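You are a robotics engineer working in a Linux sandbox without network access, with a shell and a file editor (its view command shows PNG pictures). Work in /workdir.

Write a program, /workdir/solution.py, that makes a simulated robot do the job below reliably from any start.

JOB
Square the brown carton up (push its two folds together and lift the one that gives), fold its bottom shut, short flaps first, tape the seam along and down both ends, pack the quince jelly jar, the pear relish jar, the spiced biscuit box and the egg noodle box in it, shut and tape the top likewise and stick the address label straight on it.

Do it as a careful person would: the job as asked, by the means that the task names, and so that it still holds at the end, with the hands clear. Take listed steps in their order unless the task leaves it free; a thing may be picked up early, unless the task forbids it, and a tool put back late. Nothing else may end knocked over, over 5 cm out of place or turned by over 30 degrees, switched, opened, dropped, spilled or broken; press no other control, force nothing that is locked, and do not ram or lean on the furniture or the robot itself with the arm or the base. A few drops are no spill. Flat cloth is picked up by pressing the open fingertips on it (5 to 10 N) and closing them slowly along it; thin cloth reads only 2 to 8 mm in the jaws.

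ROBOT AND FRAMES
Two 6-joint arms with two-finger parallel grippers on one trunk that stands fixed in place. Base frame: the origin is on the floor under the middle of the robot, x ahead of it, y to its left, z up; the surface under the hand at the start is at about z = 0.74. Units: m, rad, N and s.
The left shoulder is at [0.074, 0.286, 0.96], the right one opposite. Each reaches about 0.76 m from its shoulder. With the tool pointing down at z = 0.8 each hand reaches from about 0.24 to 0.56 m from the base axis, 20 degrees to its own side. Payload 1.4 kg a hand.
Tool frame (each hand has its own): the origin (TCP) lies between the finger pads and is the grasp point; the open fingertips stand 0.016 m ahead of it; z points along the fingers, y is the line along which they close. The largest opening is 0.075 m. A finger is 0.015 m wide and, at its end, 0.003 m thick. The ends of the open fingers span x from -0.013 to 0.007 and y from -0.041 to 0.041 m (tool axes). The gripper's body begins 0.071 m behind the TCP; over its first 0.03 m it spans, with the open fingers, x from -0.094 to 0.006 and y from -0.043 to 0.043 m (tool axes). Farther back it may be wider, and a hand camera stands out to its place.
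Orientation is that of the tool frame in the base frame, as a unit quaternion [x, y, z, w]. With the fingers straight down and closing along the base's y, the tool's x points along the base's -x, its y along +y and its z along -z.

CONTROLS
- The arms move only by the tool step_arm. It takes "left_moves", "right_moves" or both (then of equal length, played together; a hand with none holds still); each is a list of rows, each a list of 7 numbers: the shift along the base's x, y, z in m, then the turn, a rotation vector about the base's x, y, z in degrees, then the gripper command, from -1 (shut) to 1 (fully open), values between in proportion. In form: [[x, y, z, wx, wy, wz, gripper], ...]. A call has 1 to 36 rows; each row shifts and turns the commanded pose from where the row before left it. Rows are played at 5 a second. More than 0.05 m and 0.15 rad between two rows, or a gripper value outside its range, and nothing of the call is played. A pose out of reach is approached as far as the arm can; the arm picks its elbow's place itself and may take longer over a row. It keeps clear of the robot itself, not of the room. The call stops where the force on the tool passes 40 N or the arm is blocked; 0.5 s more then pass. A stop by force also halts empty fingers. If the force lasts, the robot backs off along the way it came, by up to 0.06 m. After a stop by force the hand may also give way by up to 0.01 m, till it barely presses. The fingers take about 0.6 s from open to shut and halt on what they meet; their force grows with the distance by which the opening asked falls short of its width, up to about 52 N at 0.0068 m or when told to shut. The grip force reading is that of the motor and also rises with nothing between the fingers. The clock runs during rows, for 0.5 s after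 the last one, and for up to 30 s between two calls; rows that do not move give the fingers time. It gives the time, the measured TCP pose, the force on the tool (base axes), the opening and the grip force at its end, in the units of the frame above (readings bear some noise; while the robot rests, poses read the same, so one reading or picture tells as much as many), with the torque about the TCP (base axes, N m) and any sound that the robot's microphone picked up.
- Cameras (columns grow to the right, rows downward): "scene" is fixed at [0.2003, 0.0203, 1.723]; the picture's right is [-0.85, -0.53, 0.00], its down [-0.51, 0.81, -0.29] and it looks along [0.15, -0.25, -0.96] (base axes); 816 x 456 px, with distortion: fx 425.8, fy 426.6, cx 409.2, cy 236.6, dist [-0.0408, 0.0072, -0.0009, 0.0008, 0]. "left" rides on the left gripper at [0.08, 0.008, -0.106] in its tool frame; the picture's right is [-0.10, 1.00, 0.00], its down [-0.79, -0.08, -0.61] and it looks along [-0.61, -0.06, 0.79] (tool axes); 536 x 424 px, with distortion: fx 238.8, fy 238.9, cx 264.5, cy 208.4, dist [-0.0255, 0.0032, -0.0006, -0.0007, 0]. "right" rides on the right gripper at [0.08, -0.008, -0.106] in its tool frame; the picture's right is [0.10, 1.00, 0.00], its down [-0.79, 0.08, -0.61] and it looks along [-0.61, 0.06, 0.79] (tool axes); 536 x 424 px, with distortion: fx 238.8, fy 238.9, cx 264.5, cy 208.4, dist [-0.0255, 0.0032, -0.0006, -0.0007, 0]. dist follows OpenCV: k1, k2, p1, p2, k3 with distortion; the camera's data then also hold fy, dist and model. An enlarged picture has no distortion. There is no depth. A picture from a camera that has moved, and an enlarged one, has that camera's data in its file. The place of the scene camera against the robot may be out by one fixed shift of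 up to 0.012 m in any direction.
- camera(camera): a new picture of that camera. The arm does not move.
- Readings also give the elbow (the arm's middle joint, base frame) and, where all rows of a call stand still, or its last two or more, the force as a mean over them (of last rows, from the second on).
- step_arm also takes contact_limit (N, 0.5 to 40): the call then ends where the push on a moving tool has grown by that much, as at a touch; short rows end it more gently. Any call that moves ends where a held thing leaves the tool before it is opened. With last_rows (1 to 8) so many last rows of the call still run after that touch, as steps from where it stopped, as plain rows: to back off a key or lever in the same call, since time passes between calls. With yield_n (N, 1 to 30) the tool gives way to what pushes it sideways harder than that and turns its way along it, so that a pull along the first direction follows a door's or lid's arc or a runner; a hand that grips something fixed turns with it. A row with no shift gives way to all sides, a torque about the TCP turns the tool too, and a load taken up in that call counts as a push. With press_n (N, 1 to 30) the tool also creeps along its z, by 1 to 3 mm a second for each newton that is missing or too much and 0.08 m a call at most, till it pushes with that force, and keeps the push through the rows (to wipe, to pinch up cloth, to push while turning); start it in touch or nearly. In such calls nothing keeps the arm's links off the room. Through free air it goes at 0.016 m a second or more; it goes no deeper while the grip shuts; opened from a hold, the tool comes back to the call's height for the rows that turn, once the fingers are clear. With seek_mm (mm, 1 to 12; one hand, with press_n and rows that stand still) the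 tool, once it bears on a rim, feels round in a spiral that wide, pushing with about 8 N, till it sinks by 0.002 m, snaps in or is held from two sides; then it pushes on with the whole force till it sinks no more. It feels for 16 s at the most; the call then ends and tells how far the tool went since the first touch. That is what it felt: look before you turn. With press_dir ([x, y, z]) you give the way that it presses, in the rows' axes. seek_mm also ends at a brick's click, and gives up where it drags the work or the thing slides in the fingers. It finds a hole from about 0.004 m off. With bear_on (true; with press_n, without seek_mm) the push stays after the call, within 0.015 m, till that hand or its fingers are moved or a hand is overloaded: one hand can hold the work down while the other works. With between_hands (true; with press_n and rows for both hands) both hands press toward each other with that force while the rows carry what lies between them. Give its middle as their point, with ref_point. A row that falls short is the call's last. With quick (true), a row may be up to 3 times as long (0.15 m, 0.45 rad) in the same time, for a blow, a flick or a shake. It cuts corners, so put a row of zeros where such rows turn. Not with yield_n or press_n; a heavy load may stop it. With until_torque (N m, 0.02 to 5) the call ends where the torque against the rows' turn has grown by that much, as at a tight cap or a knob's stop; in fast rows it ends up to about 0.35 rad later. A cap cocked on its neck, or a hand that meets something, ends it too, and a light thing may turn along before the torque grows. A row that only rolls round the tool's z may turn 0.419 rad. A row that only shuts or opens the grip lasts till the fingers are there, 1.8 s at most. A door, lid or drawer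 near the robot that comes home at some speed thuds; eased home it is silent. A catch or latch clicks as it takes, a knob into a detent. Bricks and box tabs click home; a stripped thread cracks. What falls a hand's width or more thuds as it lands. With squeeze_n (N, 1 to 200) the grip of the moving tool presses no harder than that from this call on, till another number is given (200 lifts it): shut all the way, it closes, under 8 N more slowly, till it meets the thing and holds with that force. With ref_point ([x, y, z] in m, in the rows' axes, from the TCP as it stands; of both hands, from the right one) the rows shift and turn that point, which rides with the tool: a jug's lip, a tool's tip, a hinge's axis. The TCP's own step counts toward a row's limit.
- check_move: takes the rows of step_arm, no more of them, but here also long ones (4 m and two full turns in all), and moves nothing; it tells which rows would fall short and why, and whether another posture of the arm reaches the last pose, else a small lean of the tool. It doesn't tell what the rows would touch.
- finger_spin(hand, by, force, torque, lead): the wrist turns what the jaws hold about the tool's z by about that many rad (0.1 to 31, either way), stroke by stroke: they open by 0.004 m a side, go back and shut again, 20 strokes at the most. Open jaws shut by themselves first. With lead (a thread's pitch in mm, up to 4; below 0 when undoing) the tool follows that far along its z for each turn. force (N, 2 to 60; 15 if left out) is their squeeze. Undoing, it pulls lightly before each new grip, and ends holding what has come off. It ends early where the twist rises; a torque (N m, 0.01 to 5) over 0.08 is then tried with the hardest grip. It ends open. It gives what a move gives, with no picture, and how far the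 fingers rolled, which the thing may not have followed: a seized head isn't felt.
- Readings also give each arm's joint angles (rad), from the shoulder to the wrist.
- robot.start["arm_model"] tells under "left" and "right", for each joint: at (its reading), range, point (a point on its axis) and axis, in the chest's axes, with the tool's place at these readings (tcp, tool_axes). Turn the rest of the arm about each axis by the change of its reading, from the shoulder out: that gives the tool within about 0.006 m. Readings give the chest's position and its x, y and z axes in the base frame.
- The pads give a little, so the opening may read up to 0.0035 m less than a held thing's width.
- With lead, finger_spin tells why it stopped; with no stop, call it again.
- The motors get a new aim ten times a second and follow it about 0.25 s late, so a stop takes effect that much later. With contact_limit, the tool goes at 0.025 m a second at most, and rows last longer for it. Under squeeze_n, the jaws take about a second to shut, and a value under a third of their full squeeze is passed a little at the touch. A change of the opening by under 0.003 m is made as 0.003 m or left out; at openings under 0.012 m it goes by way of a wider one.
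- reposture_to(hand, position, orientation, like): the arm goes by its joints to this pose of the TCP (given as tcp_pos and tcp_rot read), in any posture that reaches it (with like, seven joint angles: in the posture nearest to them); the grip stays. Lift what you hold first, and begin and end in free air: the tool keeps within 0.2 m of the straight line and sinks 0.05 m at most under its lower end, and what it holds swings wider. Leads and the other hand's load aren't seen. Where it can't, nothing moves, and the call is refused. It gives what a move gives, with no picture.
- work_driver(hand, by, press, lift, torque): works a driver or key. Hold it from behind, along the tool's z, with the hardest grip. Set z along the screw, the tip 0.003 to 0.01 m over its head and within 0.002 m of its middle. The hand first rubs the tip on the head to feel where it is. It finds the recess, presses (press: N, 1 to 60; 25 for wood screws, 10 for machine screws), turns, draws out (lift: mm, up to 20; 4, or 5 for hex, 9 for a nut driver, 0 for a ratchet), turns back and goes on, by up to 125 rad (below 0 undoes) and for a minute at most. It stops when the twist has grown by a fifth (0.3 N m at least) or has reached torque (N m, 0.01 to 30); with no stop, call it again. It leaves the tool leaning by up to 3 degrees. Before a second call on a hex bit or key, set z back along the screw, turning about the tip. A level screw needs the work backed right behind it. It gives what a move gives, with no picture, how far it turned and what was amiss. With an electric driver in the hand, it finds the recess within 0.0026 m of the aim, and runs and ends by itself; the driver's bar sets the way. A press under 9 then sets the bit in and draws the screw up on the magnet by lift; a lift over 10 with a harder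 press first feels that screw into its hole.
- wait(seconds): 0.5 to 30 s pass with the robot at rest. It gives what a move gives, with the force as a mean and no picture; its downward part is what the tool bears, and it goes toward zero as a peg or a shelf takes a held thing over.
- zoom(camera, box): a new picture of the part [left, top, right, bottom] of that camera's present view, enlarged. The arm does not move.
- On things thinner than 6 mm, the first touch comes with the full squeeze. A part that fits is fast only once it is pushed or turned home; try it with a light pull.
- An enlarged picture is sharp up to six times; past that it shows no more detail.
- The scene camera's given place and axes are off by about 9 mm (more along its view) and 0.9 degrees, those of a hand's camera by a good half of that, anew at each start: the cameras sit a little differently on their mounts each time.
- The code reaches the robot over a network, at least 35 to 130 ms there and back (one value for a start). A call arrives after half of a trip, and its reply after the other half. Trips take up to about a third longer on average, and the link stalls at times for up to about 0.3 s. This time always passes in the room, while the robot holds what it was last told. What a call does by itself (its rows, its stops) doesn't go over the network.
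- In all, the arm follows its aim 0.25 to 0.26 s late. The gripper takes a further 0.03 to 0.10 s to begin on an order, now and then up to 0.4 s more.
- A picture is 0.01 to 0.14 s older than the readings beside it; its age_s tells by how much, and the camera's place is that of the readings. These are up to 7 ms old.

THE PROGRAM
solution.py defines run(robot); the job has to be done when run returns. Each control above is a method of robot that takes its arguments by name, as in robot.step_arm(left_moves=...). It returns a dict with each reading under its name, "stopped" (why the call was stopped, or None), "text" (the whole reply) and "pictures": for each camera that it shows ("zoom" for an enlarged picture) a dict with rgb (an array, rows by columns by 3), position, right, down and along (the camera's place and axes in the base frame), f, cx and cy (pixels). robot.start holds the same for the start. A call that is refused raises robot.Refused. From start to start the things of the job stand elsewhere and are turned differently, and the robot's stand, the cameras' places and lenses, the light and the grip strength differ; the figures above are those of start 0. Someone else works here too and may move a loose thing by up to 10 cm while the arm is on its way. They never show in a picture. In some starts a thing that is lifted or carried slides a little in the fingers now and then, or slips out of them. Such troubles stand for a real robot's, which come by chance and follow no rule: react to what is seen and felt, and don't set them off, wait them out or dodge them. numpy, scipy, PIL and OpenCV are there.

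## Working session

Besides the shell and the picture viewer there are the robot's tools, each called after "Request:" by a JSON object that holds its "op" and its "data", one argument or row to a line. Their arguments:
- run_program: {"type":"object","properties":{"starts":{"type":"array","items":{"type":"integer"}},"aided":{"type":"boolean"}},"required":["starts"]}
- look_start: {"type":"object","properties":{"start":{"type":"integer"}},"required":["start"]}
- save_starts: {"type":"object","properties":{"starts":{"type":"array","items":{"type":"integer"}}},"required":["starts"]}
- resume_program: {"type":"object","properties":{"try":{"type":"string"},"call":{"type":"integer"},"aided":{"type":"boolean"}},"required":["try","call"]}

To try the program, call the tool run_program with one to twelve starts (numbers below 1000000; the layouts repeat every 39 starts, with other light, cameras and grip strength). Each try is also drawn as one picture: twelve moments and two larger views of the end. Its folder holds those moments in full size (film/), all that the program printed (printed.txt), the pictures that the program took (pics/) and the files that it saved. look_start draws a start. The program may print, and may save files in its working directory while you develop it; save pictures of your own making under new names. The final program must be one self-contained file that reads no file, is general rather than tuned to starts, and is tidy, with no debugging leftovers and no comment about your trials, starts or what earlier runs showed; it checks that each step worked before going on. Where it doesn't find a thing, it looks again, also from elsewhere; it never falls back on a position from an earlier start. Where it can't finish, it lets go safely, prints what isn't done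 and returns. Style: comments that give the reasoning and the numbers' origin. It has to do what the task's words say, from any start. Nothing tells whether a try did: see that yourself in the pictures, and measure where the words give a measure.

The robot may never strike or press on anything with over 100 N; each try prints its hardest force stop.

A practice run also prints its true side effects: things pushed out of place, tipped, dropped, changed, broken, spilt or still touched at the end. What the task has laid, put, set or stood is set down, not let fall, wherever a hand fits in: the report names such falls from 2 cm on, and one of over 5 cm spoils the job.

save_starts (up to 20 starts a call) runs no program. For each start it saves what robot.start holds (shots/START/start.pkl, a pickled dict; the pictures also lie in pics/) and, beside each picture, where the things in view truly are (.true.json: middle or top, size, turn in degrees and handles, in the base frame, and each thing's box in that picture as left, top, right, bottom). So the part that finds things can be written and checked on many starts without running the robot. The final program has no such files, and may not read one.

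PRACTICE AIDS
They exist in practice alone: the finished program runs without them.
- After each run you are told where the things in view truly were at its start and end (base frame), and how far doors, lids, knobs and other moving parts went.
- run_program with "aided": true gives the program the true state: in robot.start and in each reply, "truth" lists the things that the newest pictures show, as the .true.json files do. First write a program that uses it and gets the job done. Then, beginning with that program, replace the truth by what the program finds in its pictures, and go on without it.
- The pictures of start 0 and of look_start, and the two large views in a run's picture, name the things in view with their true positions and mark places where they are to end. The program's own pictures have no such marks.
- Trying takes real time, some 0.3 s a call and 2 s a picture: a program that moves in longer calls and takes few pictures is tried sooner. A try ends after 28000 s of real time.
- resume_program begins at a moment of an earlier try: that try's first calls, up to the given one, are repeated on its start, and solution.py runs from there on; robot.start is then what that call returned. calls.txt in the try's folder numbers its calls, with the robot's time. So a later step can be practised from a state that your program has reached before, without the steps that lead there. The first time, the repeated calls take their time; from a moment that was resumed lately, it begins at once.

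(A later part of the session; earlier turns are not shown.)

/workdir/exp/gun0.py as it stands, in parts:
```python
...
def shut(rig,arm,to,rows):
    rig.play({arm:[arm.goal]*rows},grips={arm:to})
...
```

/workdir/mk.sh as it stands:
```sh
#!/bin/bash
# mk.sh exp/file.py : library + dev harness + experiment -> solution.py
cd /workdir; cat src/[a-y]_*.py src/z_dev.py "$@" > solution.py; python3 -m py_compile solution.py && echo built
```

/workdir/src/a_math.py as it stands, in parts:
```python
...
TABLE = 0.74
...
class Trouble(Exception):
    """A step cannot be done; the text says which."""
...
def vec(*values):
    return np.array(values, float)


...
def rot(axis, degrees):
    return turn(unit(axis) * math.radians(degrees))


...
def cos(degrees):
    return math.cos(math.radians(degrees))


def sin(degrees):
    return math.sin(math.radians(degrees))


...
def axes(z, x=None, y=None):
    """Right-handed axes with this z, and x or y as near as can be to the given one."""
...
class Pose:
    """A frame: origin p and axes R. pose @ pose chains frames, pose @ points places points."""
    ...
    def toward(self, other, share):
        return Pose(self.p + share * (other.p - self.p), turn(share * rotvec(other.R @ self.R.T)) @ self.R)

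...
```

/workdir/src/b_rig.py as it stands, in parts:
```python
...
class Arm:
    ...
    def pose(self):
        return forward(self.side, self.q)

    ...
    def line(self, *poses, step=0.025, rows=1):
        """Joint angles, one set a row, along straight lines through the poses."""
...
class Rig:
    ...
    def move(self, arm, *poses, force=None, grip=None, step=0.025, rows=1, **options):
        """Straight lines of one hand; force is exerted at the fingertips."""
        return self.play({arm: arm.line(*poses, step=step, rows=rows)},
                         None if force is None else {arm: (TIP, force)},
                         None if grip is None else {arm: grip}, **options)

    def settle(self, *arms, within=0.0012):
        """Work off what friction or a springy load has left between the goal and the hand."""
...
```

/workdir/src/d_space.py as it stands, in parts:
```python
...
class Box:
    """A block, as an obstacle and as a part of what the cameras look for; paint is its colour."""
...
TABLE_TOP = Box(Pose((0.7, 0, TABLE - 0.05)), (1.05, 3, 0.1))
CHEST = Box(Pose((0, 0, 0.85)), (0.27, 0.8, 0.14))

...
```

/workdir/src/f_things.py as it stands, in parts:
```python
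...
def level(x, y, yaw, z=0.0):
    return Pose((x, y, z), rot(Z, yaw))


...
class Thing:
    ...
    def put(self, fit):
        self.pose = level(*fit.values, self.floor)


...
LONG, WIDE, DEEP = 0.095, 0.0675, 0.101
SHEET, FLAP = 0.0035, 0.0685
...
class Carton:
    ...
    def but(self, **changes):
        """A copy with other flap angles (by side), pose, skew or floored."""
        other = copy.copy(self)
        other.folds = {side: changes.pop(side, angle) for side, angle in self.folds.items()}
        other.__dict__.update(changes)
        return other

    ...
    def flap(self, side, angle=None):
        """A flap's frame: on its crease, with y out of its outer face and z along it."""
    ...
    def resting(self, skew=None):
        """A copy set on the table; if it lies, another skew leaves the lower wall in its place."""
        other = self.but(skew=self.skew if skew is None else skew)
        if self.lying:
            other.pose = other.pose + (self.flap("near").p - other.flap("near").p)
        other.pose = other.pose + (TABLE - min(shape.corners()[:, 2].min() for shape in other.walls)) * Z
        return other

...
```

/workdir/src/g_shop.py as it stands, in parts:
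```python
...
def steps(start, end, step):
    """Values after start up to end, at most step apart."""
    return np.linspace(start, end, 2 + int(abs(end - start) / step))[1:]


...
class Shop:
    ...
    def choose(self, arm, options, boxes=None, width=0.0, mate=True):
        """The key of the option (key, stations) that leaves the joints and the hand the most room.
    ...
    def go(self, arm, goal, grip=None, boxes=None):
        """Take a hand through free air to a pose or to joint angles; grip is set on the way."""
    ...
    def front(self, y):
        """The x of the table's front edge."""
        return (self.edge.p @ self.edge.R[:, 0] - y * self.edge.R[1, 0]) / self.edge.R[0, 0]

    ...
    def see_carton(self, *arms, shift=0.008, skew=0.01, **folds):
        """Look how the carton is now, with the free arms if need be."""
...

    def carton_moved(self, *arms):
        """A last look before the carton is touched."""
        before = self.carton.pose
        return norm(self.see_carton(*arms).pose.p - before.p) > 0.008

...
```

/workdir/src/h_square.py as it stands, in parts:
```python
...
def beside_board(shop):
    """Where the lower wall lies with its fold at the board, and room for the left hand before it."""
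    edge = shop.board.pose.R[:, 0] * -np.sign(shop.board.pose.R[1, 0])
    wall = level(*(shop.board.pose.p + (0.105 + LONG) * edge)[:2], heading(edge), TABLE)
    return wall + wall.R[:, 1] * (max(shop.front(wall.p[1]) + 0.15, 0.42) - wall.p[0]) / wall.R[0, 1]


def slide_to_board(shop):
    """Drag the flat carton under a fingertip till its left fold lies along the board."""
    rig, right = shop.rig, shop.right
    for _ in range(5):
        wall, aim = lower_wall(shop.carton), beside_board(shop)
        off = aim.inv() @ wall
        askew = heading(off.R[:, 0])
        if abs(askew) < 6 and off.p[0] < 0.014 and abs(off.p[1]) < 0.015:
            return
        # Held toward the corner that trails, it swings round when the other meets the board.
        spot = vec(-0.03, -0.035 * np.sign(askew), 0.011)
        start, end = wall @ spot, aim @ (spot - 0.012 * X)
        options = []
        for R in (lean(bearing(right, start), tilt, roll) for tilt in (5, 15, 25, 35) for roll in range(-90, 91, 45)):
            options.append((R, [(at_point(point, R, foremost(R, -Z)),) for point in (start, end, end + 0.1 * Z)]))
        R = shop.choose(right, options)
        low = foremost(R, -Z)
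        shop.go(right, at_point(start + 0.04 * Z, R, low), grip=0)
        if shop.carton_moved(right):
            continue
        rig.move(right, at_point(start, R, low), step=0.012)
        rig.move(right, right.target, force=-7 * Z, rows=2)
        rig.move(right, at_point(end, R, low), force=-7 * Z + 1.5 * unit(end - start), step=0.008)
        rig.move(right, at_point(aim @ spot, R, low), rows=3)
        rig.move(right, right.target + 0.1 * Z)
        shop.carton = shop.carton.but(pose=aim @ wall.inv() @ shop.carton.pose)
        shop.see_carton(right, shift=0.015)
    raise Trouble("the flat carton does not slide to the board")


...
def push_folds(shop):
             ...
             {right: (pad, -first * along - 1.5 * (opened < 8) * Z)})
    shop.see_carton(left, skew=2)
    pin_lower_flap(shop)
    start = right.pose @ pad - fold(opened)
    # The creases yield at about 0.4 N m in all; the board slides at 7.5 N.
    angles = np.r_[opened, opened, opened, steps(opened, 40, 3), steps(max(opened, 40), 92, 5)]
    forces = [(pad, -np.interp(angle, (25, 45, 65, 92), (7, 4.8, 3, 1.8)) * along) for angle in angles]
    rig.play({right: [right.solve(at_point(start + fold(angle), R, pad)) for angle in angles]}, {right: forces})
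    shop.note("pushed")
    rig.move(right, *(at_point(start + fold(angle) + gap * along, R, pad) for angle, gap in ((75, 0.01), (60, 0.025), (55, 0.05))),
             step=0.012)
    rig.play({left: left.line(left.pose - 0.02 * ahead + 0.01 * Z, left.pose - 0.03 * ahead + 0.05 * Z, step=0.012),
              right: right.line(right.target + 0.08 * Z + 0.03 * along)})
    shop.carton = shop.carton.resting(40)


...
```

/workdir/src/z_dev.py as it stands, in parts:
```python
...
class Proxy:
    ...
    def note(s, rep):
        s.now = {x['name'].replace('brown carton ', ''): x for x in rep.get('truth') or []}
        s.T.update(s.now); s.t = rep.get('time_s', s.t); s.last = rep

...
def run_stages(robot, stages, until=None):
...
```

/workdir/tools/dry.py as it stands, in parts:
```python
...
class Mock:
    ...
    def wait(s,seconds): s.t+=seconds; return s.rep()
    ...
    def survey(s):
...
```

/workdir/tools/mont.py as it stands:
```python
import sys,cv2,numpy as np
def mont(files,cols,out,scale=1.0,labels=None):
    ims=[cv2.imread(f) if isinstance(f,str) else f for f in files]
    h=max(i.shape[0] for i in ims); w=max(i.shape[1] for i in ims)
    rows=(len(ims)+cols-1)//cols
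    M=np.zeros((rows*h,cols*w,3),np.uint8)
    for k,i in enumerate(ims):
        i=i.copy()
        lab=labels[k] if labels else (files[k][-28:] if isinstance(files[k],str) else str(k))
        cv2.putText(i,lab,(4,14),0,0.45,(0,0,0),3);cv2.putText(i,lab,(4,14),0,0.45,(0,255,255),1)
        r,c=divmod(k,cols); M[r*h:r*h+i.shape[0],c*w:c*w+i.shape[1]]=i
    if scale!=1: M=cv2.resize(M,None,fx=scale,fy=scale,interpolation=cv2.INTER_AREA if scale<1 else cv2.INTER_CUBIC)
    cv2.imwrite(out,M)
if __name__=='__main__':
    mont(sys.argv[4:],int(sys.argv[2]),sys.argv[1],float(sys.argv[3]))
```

```bash
cd /workdir; cut -c1-230 runs/041_start0/log.txt | grep -v '^  File\|^    \|^Trace' ; echo; cut -c1-200 runs/041_start4/log.txt; ls runs/041_start0
```

```text
[36 64s] == ck survey
[36 64s] choose r score=1.39 n=20 az=17 tilt=5 x=[-0.9  0.5 -0.1] 0.0s <slide_to_board:1418>
[39 87s] SEE q=0.74 n=2 d=[-1.  2.] p=[ 0.345 -0.309  0.746] yaw=-83.7 skew=88.0 folds=[0, 0, 0, 0] |  C=[0.398, -0.234, 0.742] yaw=-84 tilt=0 bbf=0 btf=0 bw=178 fbf=0 ftf=0 lbf=0 ltf=0 lw=2 <carton_moved:1373>
[46 95s] SEE q=0.72 n=2 d=[-6. -4.] p=[ 0.365 -0.249  0.746] yaw=-85.9 skew=88.0 folds=[0, 0, 0, 0] |  C=[0.422, -0.176, 0.742] yaw=-86 tilt=0 bbf=0 btf=0 bw=178 fbf=0 ftf=0 lbf=0 ltf=0 lw=2 <slide_to_board:1429>
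[46 95s] == ck slide
[46 95s] choose r score=1.40 n=8 az=51 tilt=28 x=[-0.9 -0.1 -0.3] 0.0s <push_folds:1480>
[51 103s] SEE q=0.74 n=2 d=[-1. -0.] p=[ 0.365 -0.249  0.746] yaw=-86.2 skew=87.6 folds=[0, 0, 0, 0] |  C=[0.422, -0.176, 0.742] yaw=-86 tilt=0 bbf=0 btf=0 bw=178 fbf=0 ftf=0 rbf=-0 rw=2 <push_folds:1487>
[51 103s] choose l score=0.19 n=602 az=-26 tilt=40 x=[-0.2  0.8 -0.5] 0.3s <pin_lower_flap:1453>
[60 126s] NOTE pushed  l: F=[ 3.7  0.2 -5.2] err=[-3. -4.  1.] w=0.0000 r: F=[ 1.5  4.6 -5.6] err=[ 2. -7.  9.] w=0.0750  C=[0.425, -0.175, 0.761] yaw=-88 tilt=12 bbf=0 btf=0 bw=106 fbf=0 lbf=0 lw=74 rbf=-0 rtf=-0 rw=74
[62 131s]    SHORT ] left hand out of reach, approached as far as the arm can: row 4 (row 4: the arm would meet the robot's body; short by 0.019 m and 0.017 rad) right_tcp_pos: [0.4138, -0.4079, 0.9588 <push_folds:1497 open_carton
[68 131s] SEE q=0.69 n=3 d=[-0. -0.] p=[ 0.368 -0.24   0.775] yaw=-88.0 skew=62.5 folds=[0, 0, 0, 0] |  C=[0.427, -0.176, 0.742] yaw=-88 tilt=0 bbf=0 btf=0 bw=153 fbf=0 lbf=-0 lw=27 rbf=-0 rtf=-0 rw=27 <find_skew:1384>
[68 131s] choose r score=1.40 n=8 az=49 tilt=28 x=[-0.9 -0.  -0.3] 0.0s <push_folds:1480>
[77 140s] SEE q=0.68 n=3 d=[0. 2.] p=[ 0.368 -0.238  0.776] yaw=-88.1 skew=61.7 folds=[0, 0, 0, 0] |  C=[0.427, -0.174, 0.742] yaw=-88 tilt=0 bbf=0 btf=0 bw=152 fbf=0 lbf=-0 lw=28 rbf=-0 rtf=-0 rw=28 <push_folds:1487>
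[77 140s] choose l score=0.49 n=602 az=-18 tilt=40 x=[-0.2  0.9 -0.4] 0.3s <pin_lower_flap:1453>
[78 143s]    SHORT ] left hand out of reach, approached as far as the arm can: row 1 (row 1: the arm would meet the robot's body; short by 0.003 m and 0.035 rad) right_tcp_pos: [0.4179, -0.3575, 0.8193 <go:1263 pin_lower_flap:1454
[78 143s] Traceback (most recent call last):
sol.Trouble: the left arm was stopped on its way

[79 143s] NOTE failed  l: F=[ 0.1 -0.  -0.1] err=[0. 0. 0.] w=0.0000 r: F=[-0.3  1.4  0.8] err=[ 0. -3. -1.] w=0.0750  C=[0.427, -0.174, 0.742] yaw=-88 tilt=0 bbf=0 btf=0 bw=152 fbf=0 lbf=-0 lw=28 rbf=-0 rtf=-0 rw=28

[36 67s] == ck survey
[36 67s] choose r score=1.37 n=20 az=30 tilt=35 x=[-0.9  0.3 -0.4] 0.0s <slide_to_board:1418>
[39 91s] SEE q=0.60 n=2 d=[1. 1.] p=[ 0.362 -0.125  0.746] yaw=-108.6 skew=88.0 folds=[0, 0, 0, 0] |  C=[0.445, -0.074, 0.742] yaw=-108 tilt=0 bbf=0 btf=0 bw=178 fbf=0 ftf=0 lbf=0 ltf=0 lw=2 <carton_m
[46 99s] SEE q=0.60 n=2 d=[ -4. -18.] p=[ 0.365 -0.083  0.746] yaw=-103.3 skew=88.0 folds=[0, 0, 0, 0] |  C=[0.443, -0.026, 0.742] yaw=-103 tilt=0 btf=0 bw=178 fbf=0 ftf=0 lbf=0 ltf=0 lw=2 <slide_to_b
[46 99s] choose r score=1.37 n=20 az=35 tilt=35 x=[-0.9  0.2 -0.4] 0.0s <slide_to_board:1418>
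[49 102s] SEE q=0.60 n=2 d=[-0. -0.] p=[ 0.365 -0.084  0.746] yaw=-103.2 skew=88.0 folds=[0, 0, 0, 0] |  C=[0.443, -0.026, 0.742] yaw=-103 tilt=0 bbf=0 btf=0 bw=178 fbf=0 ftf=0 lbf=0 ltf=0 lw=2 <carto
[56 109s] SEE q=0.58 n=2 d=[ -1. -11.] p=[ 0.367 -0.081  0.746] yaw=-99.1 skew=88.0 folds=[0, 0, 0, 0] |  C=[0.441, -0.019, 0.742] yaw=-99 tilt=0 btf=0 bw=178 fbf=0 ftf=0 lbf=0 ltf=0 lw=2 <slide_to_bo
[56 109s] choose r score=1.37 n=20 az=37 tilt=35 x=[-0.9  0.2 -0.4] 0.0s <slide_to_board:1418>
[59 111s] SEE q=0.58 n=2 d=[-0. -0.] p=[ 0.367 -0.081  0.746] yaw=-99.3 skew=88.0 folds=[0, 0, 0, 0] |  C=[0.441, -0.019, 0.742] yaw=-99 tilt=0 bbf=0 btf=0 bw=178 fbf=0 ftf=0 lbf=0 ltf=0 lw=2 <carton_
[66 118s] SEE q=0.56 n=2 d=[ 0. -7.] p=[ 0.368 -0.079  0.746] yaw=-97.3 skew=88.0 folds=[0, 0, 0, 0] |  C=[0.439, -0.015, 0.742] yaw=-97 tilt=0 btf=0 bw=178 fbf=0 ftf=0 lbf=0 ltf=0 lw=2 <slide_to_boar
[66 118s] == ck slide
[66 118s] choose r score=1.40 n=8 az=39 tilt=28 x=[-0.9  0.1 -0.3] 0.0s <push_folds:1480>
[74 130s] SEE q=0.58 n=2 d=[4. 2.] p=[ 0.373 -0.078  0.744] yaw=-96.1 skew=90.1 folds=[0, 0, 0, 0] |  C=[0.442, -0.013, 0.742] yaw=-96 tilt=0 bbf=0 btf=0 bw=178 fbf=-0 ftf=0 rbf=-0 rw=2 <push_folds:14
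[74 130s] choose l score=0.94 n=602 az=4 tilt=30 x=[0.3 0.9 0.2] 0.4s <pin_lower_flap:1453>
[82 154s] NOTE pushed  l: F=[ 0.6  0.5 -2. ] err=[ 4. -4. -2.] w=0.0000 r: F=[0.1 1.7 0.4] err=[-2. -0.  0.] w=0.0750  C=[0.449, -0.01, 0.743] yaw=-91 tilt=0 bbf=0 btf=0 bw=88 fbf=-1 ftf=0 lbf=0 lw=92
[90 159s] SEE q=0.51 n=3 d=[-0.  1.] p=[ 0.387 -0.063  0.786] yaw=-91.2 skew=51.2 folds=[0, 0, 0, 0] |  C=[0.45, -0.009, 0.742] yaw=-91 tilt=0 bbf=0 btf=0 bw=142 fbf=-0 lbf=0 lw=38 rbf=-0 rtf=-0 rw=38
[90 159s] == ck open
calls.txt
ck_0036_63.6_survey.pkl
ck_0046_94.9_slide.pkl
film
film.png
k0039_fit.jpg
k0046_fit.jpg
k0051_fit.jpg
k0060_pushed.jpg
k0068_fit.jpg
k0077_fit.jpg
k0079_failed.jpg
log.txt
pics
printed.txt
solution.py
```

```bash
cd /workdir; cat exp/e18.py | cut -c1-260; echo -----; cat exp/gun0.py; echo -----; cat exp/tape0.py; echo -----; cat exp/e25.py; echo ----; cat exp/e26.py; echo ----; cat exp/turn0.py
```

```text
def run(robot):
    rig,K=begin(robot,'026_start28/ck_over.pkl'); L,R=rig.arms
    K=TMAP@Pose((0.5,-0.184,0.742),rot(Z,-90)); e,a=K.R[:,0],K.R[:,1]
    rig.move(L,L.target+0.01*Z,step=0.005); rig.move(L,L.target-0.05*a+0.03*Z); rig.move(R,R.target+0.1*Z)
    B=Pose(K@vec(0.012,0,0.069),K.R); end=Pose((0.40,-0.19,TABLE),rot(Z,-75))
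    g=stand_up(rig,B,room(),end,0.1695)
    S=tstand(0.17,end+0.1695*Z); ck('held',rig,(S,g)); e=S.R[:,0]
    def st(tag,arm): rig.look(); tr(tag+' F=%s err=%s'%(arm.felt().round(1),(1000*(arm.pose.p-arm.target.p)).round()))
    def longs(): return [flap_box(S,'near',0),flap_box(S,'far',0)]
    PR=plan_push(rig,R,S,'right',(135,90,0,45),longs(),[lambda a,w=w:np.interp(a,(0,30,80),(0.045,0.04,w)) for w in (-0.015,0,0.015)])
    travel(rig,R,PR(0,0.02),room()+carton_boxes(S,left=0,right=0,near=0,far=0),grip=0); rig.settle(R); rig.move(R,PR(0),rows=3)
    for a0,a1 in ((0,15),(15,35),(35,60),(60,90)):
        sweep(rig,R,S,'right',PR,a0,a1,1); st(f'a={a1}',R)
    back=60
    for top,F in ((90,0),(110,0),(135,0),(135,3)):
        if top>90: sweep(rig,R,S,'right',PR,back,top,1,12)
        if F: rig.move(R,R.target,force=fpush(S,'right',135,F+1),rows=3)
        if top>90: st(f'top={top} F={F}',R)
        back=top-80; sweep(rig,R,S,'right',PR,top,back,0,15); st('   rest',R)
    ck('one',rig,(S,g)); S=tstand(0.17,S)
    T,Tup=plan_pinch(rig,R,S,'near',room()+[flap_box(S,'far',0)],(0.07,),(0,15,30,45))
    travel(rig,R,Tup,room()+carton_boxes(S,left=0,right=90,near=0,far=0),grip=0.035); rig.settle(R); rig.move(R,T,step=0.015); rig.settle(R)
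    rig.move(R,T,grip=0.008,rows=4); rig.move(R,T,grip=0,rows=3,force=-4*Z,squeeze_n=15); st('R pinch',R)
    rig.move(L,L.target,grip=0.03,rows=4); rig.move(L,L.target+0.045*Z,step=0.015); st('L off',L); S=tstand(0.17,S)
    PL=plan_push(rig,L,S,'left',(135,90,0,45),longs(),[lambda a,w=w:w for w in (-0.015,0,0.015)])
    travel(rig,L,PL(0,0.02),room()+carton_boxes(S,left=0,near=0,far=0),grip=0); rig.settle(L); rig.move(L,PL(0),rows=3)
    for a0,a1 in ((0,35),(35,90),(90,135)):
        sweep(rig,L,S,'left',PL,a0,a1,1); st(f'a={a1}',L)
    rig.move(L,L.target,force=fpush(S,'left',135,4),rows=3); rig.robot.wait(seconds=10); st('pressed',L)
    sweep(rig,L,S,'left',PL,135,50,0,15); st('   rest',L); S=tstand(0.17,S); ck('shorts',rig,(S,g)); zoom_at(rig,S.p,0.15,tag='shorts')
-----
ROLLER=vec(0.143,-0.052,0)
GUNW=5.7
def gwork(d,th):
    u=-d*cos(th)-Z*sin(th); v=-d*sin(th)+Z*cos(th)
    return np.column_stack([u,v,cross(u,v)])
def ggrasp(al,sg,u0=-0.06,w0=0): return Pose((u0,-0.0175,w0),axes(vec(sin(al),0,-cos(al)),x=sg*vec(cos(al),0,sin(al))))
def gunpose():
    g=PX.T['blue tape gun']; return Pose(g['centre'],rot(Z,g['yaw']))
def shut(rig,arm,to,rows):
    rig.play({arm:[arm.goal]*rows},grips={arm:to})
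def tgun(arm,tag=''):
    g=PX.now.get('blue tape gun')
    if g: print(tag,'gun centre in tool',arm.pose.inv()@np.array(g['centre']),g['yaw'],g['tilt'])
def gun_grab(rig,G,gr,boxes):
    R=rig.right; T=G@gr
    travel(rig,R,T+0.06*Z,boxes,grip=0.05); rig.settle(R); rig.move(R,T,step=0.015); rig.settle(R); shut(rig,R,0.02,6); shut(rig,R,0,2)
    R.carried=[(gr.inv()@vec(0.005,0,0),-5.4*Z)]
def gun_fetch(rig,boxes):
    R=rig.right; rig.play({R:[R.goal]},squeeze_n=200); rig.look(); G=gunpose(); gr=ggrasp(0,-1,-0.085,-0.002)
    gun_grab(rig,G,gr,boxes); rig.move(R,G@gr+0.03*Z,step=0.01)
    G2=G.turned(rot(Z,35-heading(G.R[:,0])),G@vec(0.03,0.01,0))-0.04*X+0.015*Y; T=G2@gr
    rig.move(R,T+0.03*Z); rig.move(R,T,step=0.008); R.carried=[]; shut(rig,R,0,2); shut(rig,R,0.05,6); rig.move(R,T+0.06*Z); rig.look()
    print('gun at',tg('blue tape gun'),G2.p); G2=G2 if DRY else gunpose(); gr=ggrasp(0,1,-0.06,-0.002)
    gun_grab(rig,G2,gr,boxes); rig.move(R,G2@gr+0.07*Z,step=0.015); rig.settle(R); rig.look(); tgun(R,'lift'); print(gr.inv().p)
    R.held=placed(gr.inv(),np.vstack([string_of((-0.14,-0.0175,0),(-0.03,-0.0175,0),0.024,5),[[0.03,0.01,0,0.06]],string_of((0.09,-0.03,0),(0.135,-0.04,0),0.034,2)]))
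    return gr
-----
class Roller:
    def __init__(s,rig,S,gr,p,th):
        s.rig,s.S,s.gr,s.at,s.p,s.th=rig,S,gr,gr.inv()@ROLLER,np.array(p,float),th; s.F=np.zeros(3)
    def P(s,p,th): return Pose(s.S@p,gwork(-s.S.R[:,0],th))@Pose(-ROLLER)@s.gr
    def go(s,*way,step=0.008,tag='',**kw):
        R=s.rig.right; path=[]; fs=[]
        for p,th,F in way:
            p=np.array(p,float); F=np.array(F,float); n=int(max(norm(p-s.p)/step,abs(th-s.th)/5,1))+1
            for k in range(1,n+1):
                path.append(R.solve(s.P(s.p+(p-s.p)*k/n,s.th+(th-s.th)*k/n))); fs.append((s.at,s.S.R@(s.F+(F-s.F)*k/n)))
            s.p,s.th,s.F=p,th,F
        s.rig.play({R:path},{R:fs},**kw); L=s.rig.left
        print(f'{tag} [{PX.n}] th={th} want={p} roller={(s.S.inv()@(R.pose@s.at))} F={(R.felt(s.at)@s.S.R).round(1)} FL={(L.felt()@s.S.R).round(1)}')
KNOWN=set()
def news(rig):
    for n,x in PX.now.items():
        if n not in KNOWN and KNOWN or 'tape' in n and 'gun' not in n: print('  NEW',x)
    KNOWN.update(PX.T)
def shot(rig,p,half,tag,arm=None):
    zoom_at(rig,p,half,arm,tag=tag); tr(tag); news(rig)
def heard(rig,w): return w in (rig.reply.get('heard') or '')
def plan_touch(rig,arm,stations,boxes,width=0,follow=(0,),mate=None):
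    """stations: (point, push direction, turn so far, boxes of the work)"""
    H=hand_balls(width); body=H[H[:,2]<-0.012]; az0=heading(stations[0][0]-vec(0.06,-0.3*arm.side,0)); best=(0.05,None)
    def pose(R0,k,p,d,a): Rm=rot(Z,k*a)@R0; return at_point(p,Rm,foremost(Rm,d,width))
    for az in range(-180,180,30):
      for t in (5,15,30,45,60):
        for ro in range(-90,91,45):
          R0=lean(az0+az,t,ro)
          for k in follow:
            s=2
            for p,d,a,work in stations[::-1]:
                T=pose(R0,k,p,d,a); q=inverse(arm.side,T); s=min(s,arm.room(q)/0.15)
                if s>best[0]: s=min(s,min(b.gaps(placed(T,body)).min() for b in work)/0.006)
                if s>best[0]: s=min(s,clearance(arm,q,boxes,mate,width)/0.015)
                if s<=best[0]: break
            else: best=s,(R0,k),(az0+az,t,ro,k)
    if best[1] is None: raise Trouble('no touch')
    print('touch',arm.name,'%.2f'%best[0],best[2]); return lambda p,d,a=0: pose(*best[1],p,d,a)
def spin_stroke(rig,S,boxes,centre,by):
    sg=np.sign(by)
    L,R=rig.arms; k=round(wrap(heading(S.R[:,0])-20*0)/90); A=S.R@rot(Z,-90*k); hx,hy=(HL+TH,HW+TH) if k%2==0 else (HW+TH,HL+TH)
    def frame(s): return Pose(S.p+s*(vec(*centre,S.p[2])-S.p),rot(Z,by*s)@A)
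    def station(arm,s,off=0):
        F=frame(s); return F@vec(-sg*arm.side*(hx+off),-arm.side*(hy-0.02),-0.028),sg*arm.side*F.R[:,0],by*s
    car=lambda s: carton_boxes(Pose(frame(s).p,frame(s).R@rot(Z,90*k))); P={}
    for arm in (R,L): P[arm]=plan_touch(rig,arm,[(*station(arm,s),car(s)) for s in (0,0.33,0.67,1)]+[(*station(arm,0,0.015),car(0))],boxes+[TABLE_TOP,CHEST],follow=(0,0.5,1))
    if rig.robot is None: return
    for arm in (R,L): travel(rig,arm,P[arm](*station(arm,0,0.015)),boxes+car(0),grip=0)
    rig.settle(L,R); rig.play({a:a.line(P[a](*station(a,0)),rows=4) for a in rig.arms})
    for part in np.linspace(0,1,19)[1:].reshape(2,-1):
        rig.play({a:[a.solve(P[a](*station(a,s))) for s in part] for a in rig.arms}); st(rig,'spin',L,R)
    rig.play({a:a.line(P[a](*station(a,1,0.015)),P[a](*station(a,1,0.02))+0.06*Z,step=0.015) for a in rig.arms})
    return Pose(frame(1).p,rot(Z,by)@S.R)
def gun_down(rig,G,gr,boxes):
    R=rig.right; T=G@gr; travel(rig,R,T+0.06*Z,boxes); rig.settle(R); rig.move(R,T,step=0.01); R.carried=[]; R.held=np.zeros((0,4)); shut(rig,R,0,2); shut(rig,R,0.05,6); rig.move(R,T+0.06*Z); rig.look(); print('gun at',tg('blue tape gun'),G.p)
-----
def run(robot):
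    rig,(S,gr)=begin(robot,'034_start28/ck_ready.pkl'); L,R=rig.arms; e=S.R[:,0]; news(rig)
    g=Roller(rig,S,gr,(0.1385,0,-0.04),125); xw=HL+TH+0.01; zt=0.002+0.007; y=0.005
    rig.move(L,L.target,force=-12*Z+1*e,rows=5); st(rig,'L12',L)
    g.go(((xw+0.008,y,-0.037),125,(0,0,0))); rig.settle(R)
    for f in (0.5,1,1.5,2,2.5,3,4,5,6):
        g.go(((xw,y,-0.037),125,(-f,0,0)),tag='wall %d'%f)
        if 'heard' in rig.reply['text']: break
    shot(rig,S@vec(0.1,0,0),0.1,'touch'); x=(S.inv()@(R.pose@g.at))[0]; f=min(f+0.5,6)
    for z,df in ((-0.028,0),(-0.02,0),(-0.012,0),(-0.012,1),(-0.012,2)):
        g.go(((xw,y,z),125,(-f-df,0,0)),tag='up')
        if 'heard' in rig.reply['text']: break
    x=(S.inv()@(R.pose@g.at))[0]; g.go(((x+0.003,y,-0.01),125,(0,0,0)),tag='unload'); rig.look(); tr(); S=g.S=tstand(0.17,S)
    g.go(((xw+0.003,y,0.015),115,(0,0,0)),((0.085,y,0.022),60,(0,0,0)),tag='over'); rig.settle(R)
    for f in (0,0.7,1.4,2,3,4,5,6,7):
        g.go(((0.085,y,zt),60,(0,0,-f)),tag='top %d'%f)
        if 'heard' in rig.reply['text']: break
    g.go(((0.075,y,zt),60,(0,0,-8)),((0.045,y,zt),60,(0,0,-8)),tag='top')
    rig.move(L,L.target,force=-2*Z,rows=4); rig.move(L,L.target+0.015*Z,rows=3); rig.move(L,L.target+0.03*Z-0.12*e); travel(rig,L,PARKED,room(False)+carton_boxes(S))
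    g.go(((-0.03,y,zt),50,(0,0,-8)),((-0.088,y,zt),20,(0,0,-6)),tag='top'); shot(rig,S.p,0.13,'top'); ck('top',rig,(S,gr))
    g.go(((-0.088,y,0.018),15,(0,0,0)),((-xw-0.006,y,0.018),-5,(0,0,0)),((-xw-0.006,y,-0.01),-10,(0,0,0)),tag='over'); rig.settle(R); shot(rig,S.p,0.13,'over')
    for x,z in ((0.002,-0.012),(-0.002,-0.02),(-0.006,-0.03),(-0.01,-0.04),(-0.014,-0.05)):
        g.go(((-xw-x,y,z),-10,(0,0,0)),tag='down'); rig.look(); tr()
    shot(rig,S.p,0.13,'down'); S=g.S=tstand(0.17,S); g.p=S.inv()@(R.target@g.at)
    g.go(((-xw-0.008,y,-0.05),0,(0,0,0)),tag='off')
    for th,x in ((10,0.012),(20,0.016),(30,0.02),(40,0.024),(50,0.03),(60,0.035)):
        g.go(((-xw-x,y,-0.05),th,(0,0,0)),tag='tilt')
        if 'snap' in rig.reply['text']: break
    shot(rig,S.p,0.13,'tilt'); g.go(((-xw-0.05,y,0.06),50,(0,0,0)),((0.25,y,0.1),100,(0,0,0)),tag='away',step=0.02); shot(rig,S.p,0.13,'away')
    travel(rig,L,eye_pose(L,S@vec(-0.25,0,0.1),S@vec(-0.1,0,-0.03)),room(False)+carton_boxes(S),grip=0.075); keep(rig.look(L),'L')
----
def run(robot):
    rig,(S,gr)=begin(robot,'034_start28/ck_ready.pkl'); L,R=rig.arms; e=S.R[:,0]; news(rig)
    g=Roller(rig,S,gr,(0.1385,0,-0.04),125); xw=HL+TH+0.01; zt=0.007; y=0.005; O=(0,0,0)
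    def trial(tag,way):
        for p,th in way:
            g.go(((p[0],y,p[1]),th,O),tag=tag)
            if heard(rig,'snap'): print('  CUT',tag,p,th); return True
    def stick(x0,x1,th=60):
        g.go(((x0,y,0.025),th,O),step=0.02); g.go(((x0,y,zt),th,O),((x0,y,zt),th,(0,0,-6)),((x1,y,zt),th,(0,0,-6)),tag='stick')
    g.go(((0.14,y,0.04),100,O),step=0.02); stick(0.068,0.045)
    c=trial('A',[((0.045,0.014),70),((0.015,0.014),100),((0.01,0.012),115),((0.01,0.012),125),((0.01,0.012),132),((0.01,0.013),139),((-0.005,0.013),139)]); shot(rig,S.p,0.13,'A')
    rig.move(L,L.target+0.015*Z,rows=3); rig.move(L,L.target+0.03*Z-0.12*e); travel(rig,L,PARKED,room(False)+carton_boxes(S)); rig.look(); tr('Loff')
    stick(0.03,0.02); trial('B',[((0.02,h),60) for h in (0.05,0.08,0.11,0.14,0.17)]+[((0.02+x,0.17),80) for x in (0.05,0.1,0.15,0.2,0.25)])
    stick(0.0,-0.015); trial('C',[((-0.015,0.016),60),((0.015,0.016),60),((0.04,0.016),60),((0.04,0.016),40),((0.04,0.016),20),((0.07,0.016),20),((0.12,0.016),20),((0.13,-0.02),50)])
    g.go(((g.p[0],y,0.04),60,O),step=0.02)
    stick(-0.03,-0.068); trial('D',[((-0.068,0.014),70),((-0.13,0.012),90),((-0.135,0.008),105),((-0.135,0.004),115)]+[((-0.135,h),115) for h in (-0.003,-0.01,-0.017)]+[((-0.16,-0.017),115)]); shot(rig,S.p,0.13,'D')
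    g.go(((g.p[0],y,0.05),100,O),((0.2,y,0.05),100,O),step=0.025,tag='back'); shot(rig,S.p,0.13,'back')
    G=Pose((0.4285,-0.5796,0.777),rot(Z,34.75)); gun_down(rig,G,gr,room(False)+carton_boxes(S)); S=tstand(0.17,S); ck('gundown',rig,(S,G))
    car=carton_boxes(S)
    def V(a,h,dx=0): return at_point(S.p+h*Z+dx*Y,rot(Z,a)@DOWN,vec(0,0,0.016))
    travel(rig,R,V(-20,0.03),room()+car,grip=WIDEST); rig.settle(R); rig.move(R,V(-20,0.003),step=0.008); rig.move(R,V(-20,0.003),force=-7*Z,rows=3); st(rig,'press',R)
    rig.move(R,V(25,0.003),force=-7*Z,step=0.02); st(rig,'roll45',R)
    rig.move(R,V(25,0.003),force=-14*Z,rows=3); rig.move(R,V(-20,0.003),force=-14*Z,step=0.02); st(rig,'rollback',R)
    rig.move(R,V(-20,0.003),force=-6*Z,rows=3); rig.move(R,V(-20,0.003,-0.04),force=-6*Z-2*Y,step=0.008); st(rig,'drag',R)
    rig.move(R,V(-20,0.05,-0.04)); shot(rig,S.p,0.13,'end')
----
HL,HW,HH,TH=0.095,0.0675,0.0505,0.0035
def turn_over(rig,B,boxes,ext,P,hang,end,sense=-1,F=5):
    """B: box frame (x=e, y forward, z up) at its centre; ext=((ymin,ymax),(zmin,zmax)); P=(y,z) of the pivot; end: level frame under the centre afterwards."""
    L,R=rig.arms
    cs=np.array([[0,y,z] for y in ext[0] for z in ext[1]]); E=vec(0,ext[0][sense<0],ext[1][0]); piv=vec(0,*P)
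    last=Pose(end.p,end.R@rot(X,90*sense)); last.p[2]=TABLE-(cs@last.R.T)[:,2].min()
    def rolled(th): return last.turned(rot(end.R[:,0],sense*(th-90)),last@E)
    def raised(s):
        Rm=B.toward(end,s).R@rot(X,sense*hang*s); p=(1-s)*(B@piv)+s*(rolled(hang)@piv); f=at_point(p,Rm,piv); f.p[2]=TABLE-(cs@Rm.T)[:,2].min()+0.012*min(1,4*s); return f
    up=[raised(s) for s in np.linspace(0,1,13)]; down=[rolled(t) for t in np.linspace(hang,90,8)]
    stages=[(f,f.R) for f in up]+[(f,down[0].R) for f in down]
    grips={}
    for arm in rig.arms:
        s=arm.side; cands=[]
        for beta in (35,45,55):
          for p0 in range(-10,81,15):
            for ro in (0,90,-90):
                n=vec(0,sin(p0),-cos(p0)); Rm=axes(-s*X*cos(beta)+n*sin(beta),y=cross(X,n)*s)@rot(Z,ro); c=foremost(Rm,-s*X)
                def pose(f,Rf,o=0,Rm=Rm,c=c,s=s): return at_point(f@(piv+s*(HL+TH+o)*X),Rf@Rm,c)
                cands.append(((beta,p0,ro,pose,c),[pose(*x) for x in stages[::6]+stages[-1:]]+[pose(*stages[k],0.025) for k in (0,-1)]))
        k,_=best_of(rig,arm,cands,boxes+[TABLE_TOP,CHEST],0,mate=False,say=3,want=0.02); grips[arm]=k[3:]
    car=Box(Pose(B@vec(0,np.mean(ext[0]),np.mean(ext[1])),B.R),(2*HL+2*TH,np.ptp(ext[0]),np.ptp(ext[1])))
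    for arm in rig.arms: travel(rig,arm,grips[arm][0](*stages[0],0.025),boxes+[car],grip=0)
    rig.settle(L,R)
    def both(st,o,f,rows=1,press=0):
        rig.play({arm:arm.line(*[grips[arm][0](*x,o) for x in st],step=1,rows=rows) for arm in rig.arms},
                 {arm:[(grips[arm][1],-arm.side*f*x[0].R[:,0]-press*Z) for x in st for _ in range(rows)] if len(st)>1 else (grips[arm][1],-arm.side*f*st[0][0].R[:,0]-press*Z) for arm in rig.arms})
    cl,cr=grips[L][1],grips[R][1]
    def say(tag): print(tag,f'[{PX.n}] span={norm(L.pose@cl-R.pose@cr):.4f} L',np.round(1000*(L.pose.p-L.target.p),1),L.felt(cl).round(1),'R',np.round(1000*(R.pose.p-R.target.p),1),R.felt(cr).round(1)); rig.look(); tr('    ')
    both(stages[:1],0,0,5); say('touch'); both(stages[:1],0,F,3); say('squeeze')
    
    for k in (1,3,5,7,10):
        both(stages[k:k+2+(k>6)],0,F,2); say(f'up {k}')
        if not DRY and norm(L.pose@cl-R.pose@cr)<0.188: both(stages[k+1:k+2],0.03,0,4); return None
    pass; zoom_at(rig,up[-1].p,0.2,tag='hang'); both(stages[13:14],0,F,3,1); both(stages[14:],0,F,2,1.5); say('down')
    both(stages[-1:],0,0,3); both(stages[-1:],0.025,0,3); say('free')
    return last
```

```bash
cd /workdir; python3 tools/mont.py view/a.jpg 3 0.6 runs/041_start0/k0060_pushed.jpg runs/041_start4/k00*_pushed.jpg runs/041_start28/k00*_pushed.jpg; ls -la view/a.jpg; python3 -c "
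import cv2; print(cv2.imread('/workdir/view/a.jpg').shape)"
```

```text
-rw-r--r-- 1 agent agent 143985 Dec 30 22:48 view/a.jpg
(272, 1469, 3)
```

```bash
cd /workdir; python3 - <<'E'
p='src/h_square.py'; s=open(p).read()
s=s.replace("""    return wall + wall.R[:, 1] * (max(shop.front(wall.p[1]) + 0.15, 0.42) - wall.p[0]) / wall.R[0, 1]""",
"""    x = np.clip(0.455, shop.front(wall.p[1]) + 0.15, shop.front(wall.p[1]) + 0.245)  # clear of the card
    return wall + wall.R[:, 1] * (x - wall.p[0]) / wall.R[0, 1]""")
s=s.replace("""    for _ in range(5):
        wall, aim""","""    for _ in range(7):
        wall, aim""")
s=s.replace("""left.line(left.pose - 0.02 * ahead + 0.01 * Z, left.pose - 0.03 * ahead + 0.05 * Z, step=0.012)""","""left.line(left.pose - 0.014 * ahead + 0.01 * Z, left.pose - 0.014 * ahead + 0.04 * Z, step=0.012)""")
s=s.replace("""    shop.note("pushed")
""","""    rig.robot.wait(seconds=4)  # a crease takes a set only by and by
    shop.note("pushed")
""")
open(p,'w').write(s)
p='src/d_space.py'; s=open(p).read()
s=s.replace("CHEST = Box(Pose((0, 0, 0.85)), (0.27, 0.8, 0.14))","CHEST = Box(Pose((0, 0, 0.85)), (0.286, 0.8, 0.15))")
open(p,'w').write(s)
E
cat > src/i_flaps.py <<'E'


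# ---------------------------------------------------------------- handling the carton by its flaps

BACK = Pose(-0.045 * Z)  # a hand's way in to a pinch and out of it


def work_place(shop):
    """The frame on the table where the carton stands: between the boards, in both hands' reach."""
    board, x = shop.board.pose, max(0.42, shop.front(-0.18) + 0.11)
    y = board.p[1] + (x - board.p[0]) * board.R[1, 1] / board.R[0, 1]
    return level(x, np.clip(-0.18, y - 0.33, y - 0.27), -90, TABLE)


def pinches(alongs, slants, depth=0.014):
    """Poses of a hand in a flap's frame: so far along the free edge, the fingers slanting by so much toward +x."""
    return [Pose((along, 0, FLAP - depth), axes(vec(sin(slant), 0, -cos(slant)), y=sign * Y))
            for along in alongs for slant in slants for sign in (1, -1)]


def take_flap(shop, arm, side, grips, later):
    """Pinch a flap with the best of the grips; later(carton) lists the states that the hand will follow."""
    rig = shop.rig
    for _ in range(4):
        carton = shop.carton
        states = [(state.flap(side), state.shapes) for state in [carton, *later(carton)]]
        grip = shop.choose(arm, [(grip, [(frame @ grip, *shapes) for frame, shapes in states]
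                                  + [(carton.flap(side) @ grip @ BACK, *states[0][1])]) for grip in grips], width=0.03)
        shop.go(arm, carton.flap(side) @ grip @ BACK, grip=0.04)
        if shop.carton_moved(**{side: 5}):
            continue
        rig.move(arm, shop.carton.flap(side) @ grip, step=0.012)
        rig.settle(arm)
        if pinch(shop, arm):
            return grip
        let_go(shop, arm)
        shop.see_carton(arm, shift=0.02, **{side: 10})
    raise Trouble(f"the {arm.name} hand does not get hold of the carton's {side} flap")


def pinch(shop, arm):
    """Shut the jaws, slowly at the last; True if there is a sheet between them."""
    shop.rig.move(arm, arm.target, grip=0.008, rows=4)
    shop.rig.move(arm, arm.target, grip=0, rows=4, squeeze_n=25)
    shop.note("pinch")
    return arm.width > 0.001


def let_go(shop, arm):
    shop.rig.move(arm, arm.target, grip=0.025, rows=3)
    shop.rig.move(arm, arm.target @ BACK, step=0.015)


def swing(shop, arm, side, grip, angle, press=3):
    """Turn a pinched flap about its crease, pressing down so that the light carton stays put."""
    angles = steps(shop.carton.folds[side], angle, 7)
    shop.rig.move(arm, *(shop.carton.flap(side, each) @ grip for each in angles), force=-press * Z)
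    shop.carton = shop.carton.but(**{side: angle})


def stand_up(shop):
    """Lift the lying carton by its upper flap, and stand it on the work place with that flap up."""
    rig, left = shop.rig, shop.left

    def carried(carton, count=4):
        """From lying to standing, just clear of the table. At first the flap is bent up, for the wrist's sake."""
        end = carton.but(pose=work_place(shop)).resting()
        states = []
        for share in np.linspace(0, 1, count + 1):
            state = carton.but(pose=carton.pose.toward(end.pose, share), far=-15 * (1 - share)).resting()
            states.append(state.but(pose=state.pose + 0.03 * math.sin(math.pi * share) ** 0.5 * Z))
        return states

    middle = -WIDE * sin(shop.carton.skew) - 0.01  # over its centre of mass, or it would swing in the jaws
    grip = take_flap(shop, left, "far", [Pose(R=rot(X, 0)) @ grip for grip in pinches([middle], (45, 50, 57, 65))], carried)
    states = carried(shop.carton, 24)
    rig.move(left, *(state.flap("far") @ grip for state in states), step=0.015)
    rig.move(left, left.target, force=-3 * Z, rows=3)
    shop.carton = states[-1]
    shop.note("stood")
    shop.see_carton(shop.right, skew=4, far=3)
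    return grip
E
cat > exp/s1.py <<'E'


STAGES = [('survey', lambda s: s.survey()), ('slide', slide_to_board), ('open', open_carton), ('stand', stand_up)]
def run(robot): run_stages(robot, STAGES)
E
sed -i 's/def carton_moved(self, \*arms):/def carton_moved(self, *arms, **folds):/; s/norm(self.see_carton(\*arms).pose.p - before.p)/norm(self.see_carton(*arms, **folds).pose.p - before.p)/' src/g_shop.py
sed -i 's/shop.carton = shop.carton.resting(40)/shop.carton = shop.carton.resting(44)/' src/h_square.py
export OMP_NUM_THREADS=1; ./mk.sh exp/s1.py; python3 tools/dry.py -v 28 | tail
```

```text
built
    t = time.time(); options = list(options); key = _choose0(self, arm, options, *a, **k)
                                                    ~~~~~~~~^^^^^^^^^^^^^^^^^^^^^^^^^^^^^
  File "/workdir/solution.py", line 1252, in choose
    raise Trouble(f"the {arm.name} hand has no room to work")
sol.Trouble: the left hand has no room to work

ok 0 of 1 time 49
<slide_to_board:1419> median 1.37 worst 1.37(28)
<push_folds:1481> median 1.4 worst 1.4(28)
<pin_lower_flap:1454> median 1.05 worst 1.05(28)
```

```bash
cd /workdir; python3 - <<'E'
p='src/i_flaps.py'; s=open(p).read()
a=s.index('def take_flap'); b=s.index('def let_go')
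s=s[:a]+'''def take_flap(shop, arm, side, grips, later, bend=0):
    """Pinch a flap with the best of the grips, bending it by so much as the jaws shut.

    later(carton) lists the states of the carton that the hand will have to follow."""
    rig = shop.rig

    def at_flap(grip):
        return Pose(shop.carton.flap(side) @ grip.p, shop.carton.flap(side, shop.carton.folds[side] + bend).R @ grip.R)

    for _ in range(4):
        now, states = shop.carton.shapes, [(state.flap(side), state.shapes) for state in later(shop.carton)]
        grip = shop.choose(arm, [(grip, [(at_flap(grip), *now), (at_flap(grip) @ BACK, *now)]
                                  + [(frame @ grip, *shapes) for frame, shapes in states]) for grip in grips], width=0.035)
        shop.go(arm, at_flap(grip) @ BACK, grip=0.04)
        if shop.carton_moved(**{side: 5}):
            continue
        rig.move(arm, at_flap(grip), step=0.012)
        rig.settle(arm)
        shop.carton = shop.carton.but(**{side: shop.carton.folds[side] + bend})
        rig.move(arm, shop.carton.flap(side) @ grip, grip=0.008, rows=5)
        rig.move(arm, arm.target, grip=0, rows=4, squeeze_n=25)
        shop.note("pinch")
        if arm.width > 0.001:
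            return grip
        let_go(shop, arm)
        shop.see_carton(arm, shift=0.02, **{side: 10})
    raise Trouble(f"the {arm.name} hand does not get hold of the carton's {side} flap")


'''+s[b:]
s=s.replace("""[Pose(R=rot(X, 0)) @ grip for grip in pinches([middle], (45, 50, 57, 65))], carried)""","""pinches([middle], range(30, 71, 5)), carried, -20)""")
s=s.replace("far=-15 * (1 - share)","far=-20 * (1 - share)")
open(p,'w').write(s)
E
export OMP_NUM_THREADS=1; ./mk.sh exp/s1.py; python3 tools/dry.py -v 28 | tail -8;  python3 tools/dry.py | cut -c1-200
```

```text
built
    raise Trouble(f"the {arm.name} hand does not get hold of the carton's {side} flap")
sol.Trouble: the left hand does not get hold of the carton's far flap

ok 0 of 1 time 96
<slide_to_board:1419> median 1.37 worst 1.37(28)
<push_folds:1481> median 1.4 worst 1.4(28)
<pin_lower_flap:1454> median 1.05 worst 1.05(28)
<take_flap:1545> median 0.96 worst 0.24(28) 0.96(28) 0.96(28) 0.96(28)
0 FAIL the left hand does not get hold of the carton's far flap stand_up:1589 take_flap:1560
1 FAIL the left hand has no room to work stand_up:1589 take_flap:1545 _choose:1701 choose:1252
2 FAIL the left hand has no room to work stand_up:1589 take_flap:1545 _choose:1701 choose:1252
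3 FAIL the left hand does not get hold of the carton's far flap stand_up:1589 take_flap:1560
4 FAIL the left hand has no room to work stand_up:1589 take_flap:1545 _choose:1701 choose:1252
5 FAIL the left hand has no room to work stand_up:1589 take_flap:1545 _choose:1701 choose:1252
6 FAIL the left hand does not get hold of the carton's far flap stand_up:1589 take_flap:1560
7 FAIL the left hand has no room to work stand_up:1589 take_flap:1545 _choose:1701 choose:1252
8 FAIL the left hand does not get hold of the carton's far flap stand_up:1589 take_flap:1560
9 FAIL the left hand does not get hold of the carton's far flap stand_up:1589 take_flap:1560
10 FAIL the left hand has no room to work stand_up:1589 take_flap:1545 _choose:1701 choose:1252
11 FAIL the left hand has no room to work stand_up:1589 take_flap:1545 _choose:1701 choose:1252
12 FAIL the left hand has no room to work stand_up:1589 take_flap:1545 _choose:1701 choose:1252
13 FAIL the left hand has no room to work stand_up:1589 take_flap:1545 _choose:1701 choose:1252
14 FAIL the left hand does not get hold of the carton's far flap stand_up:1589 take_flap:1560
15 FAIL the left hand has no room to work stand_up:1589 take_flap:1545 _choose:1701 choose:1252
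16 FAIL the left hand has no room to work stand_up:1589 take_flap:1545 _choose:1701 choose:1252
17 FAIL the left hand does not get hold of the carton's far flap stand_up:1589 take_flap:1560
18 FAIL the left hand has no room to work stand_up:1589 take_flap:1545 _choose:1701 choose:1252
19 FAIL the left hand does not get hold of the carton's far flap stand_up:1589 take_flap:1560
20 FAIL the left hand has no room to work stand_up:1589 take_flap:1545 _choose:1701 choose:1252
21 FAIL the left hand has no room to work stand_up:1589 take_flap:1545 _choose:1701 choose:1252
22 FAIL the left hand does not get hold of the carton's far flap stand_up:1589 take_flap:1560
23 FAIL the left hand has no room to work stand_up:1589 take_flap:1545 _choose:1701 choose:1252
24 FAIL the left hand has no room to work stand_up:1589 take_flap:1545 _choose:1701 choose:1252
25 FAIL the left hand has no room to work stand_up:1589 take_flap:1545 _choose:1701 choose:1252
26 FAIL the left hand does not get hold of the carton's far flap stand_up:1589 take_flap:1560
27 FAIL the left hand does not get hold of the carton's far flap stand_up:1589 take_flap:1560
28 FAIL the left hand does not get hold of the carton's far flap stand_up:1589 take_flap:1560
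29 FAIL the left hand does not get hold of the carton's far flap stand_up:1589 take_flap:1560
30 FAIL the left hand does not get hold of the carton's far flap stand_up:1589 take_flap:1560
31 FAIL the left hand has no room to work stand_up:1589 take_flap:1545 _choose:1701 choose:1252
32 FAIL the left hand has no room to work stand_up:1589 take_flap:1545 _choose:1701 choose:1252
33 FAIL the left hand does not get hold of the carton's far flap stand_up:1589 take_flap:1560
34 FAIL the left hand has no room to work stand_up:1589 take_flap:1545 _choose:1701 choose:1252
35 FAIL the left hand has no room to work stand_up:1589 take_flap:1545 _choose:1701 choose:1252
36 FAIL the left hand does not get hold of the carton's far flap stand_up:1589 take_flap:1560
37 FAIL the left hand has no room to work stand_up:1589 take_flap:1545 _choose:1701 choose:1252
38 FAIL the left hand does not get hold of the carton's far flap stand_up:1589 take_flap:1560
ok 0 of 39 time 71
<slide_to_board:1419> median 1.37 worst 1.29(25) 1.37(1) 1.37(4) 1.37(6) 1.37(7)
<push_folds:1481> median 1.4 worst 1.2(15) 1.22(3) 1.26(25) 1.29(36) 1.31(35)
<pin_lower_flap:1454> median 1.07 worst 0.57(11) 1.0(15) 1.0(23) 1.0(24) 1.04(0)
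<take_flap:1545> median 0.64 worst -0.46(19) -0.35(38) -0.34(0) -0.34(33) -0.22(9)
```

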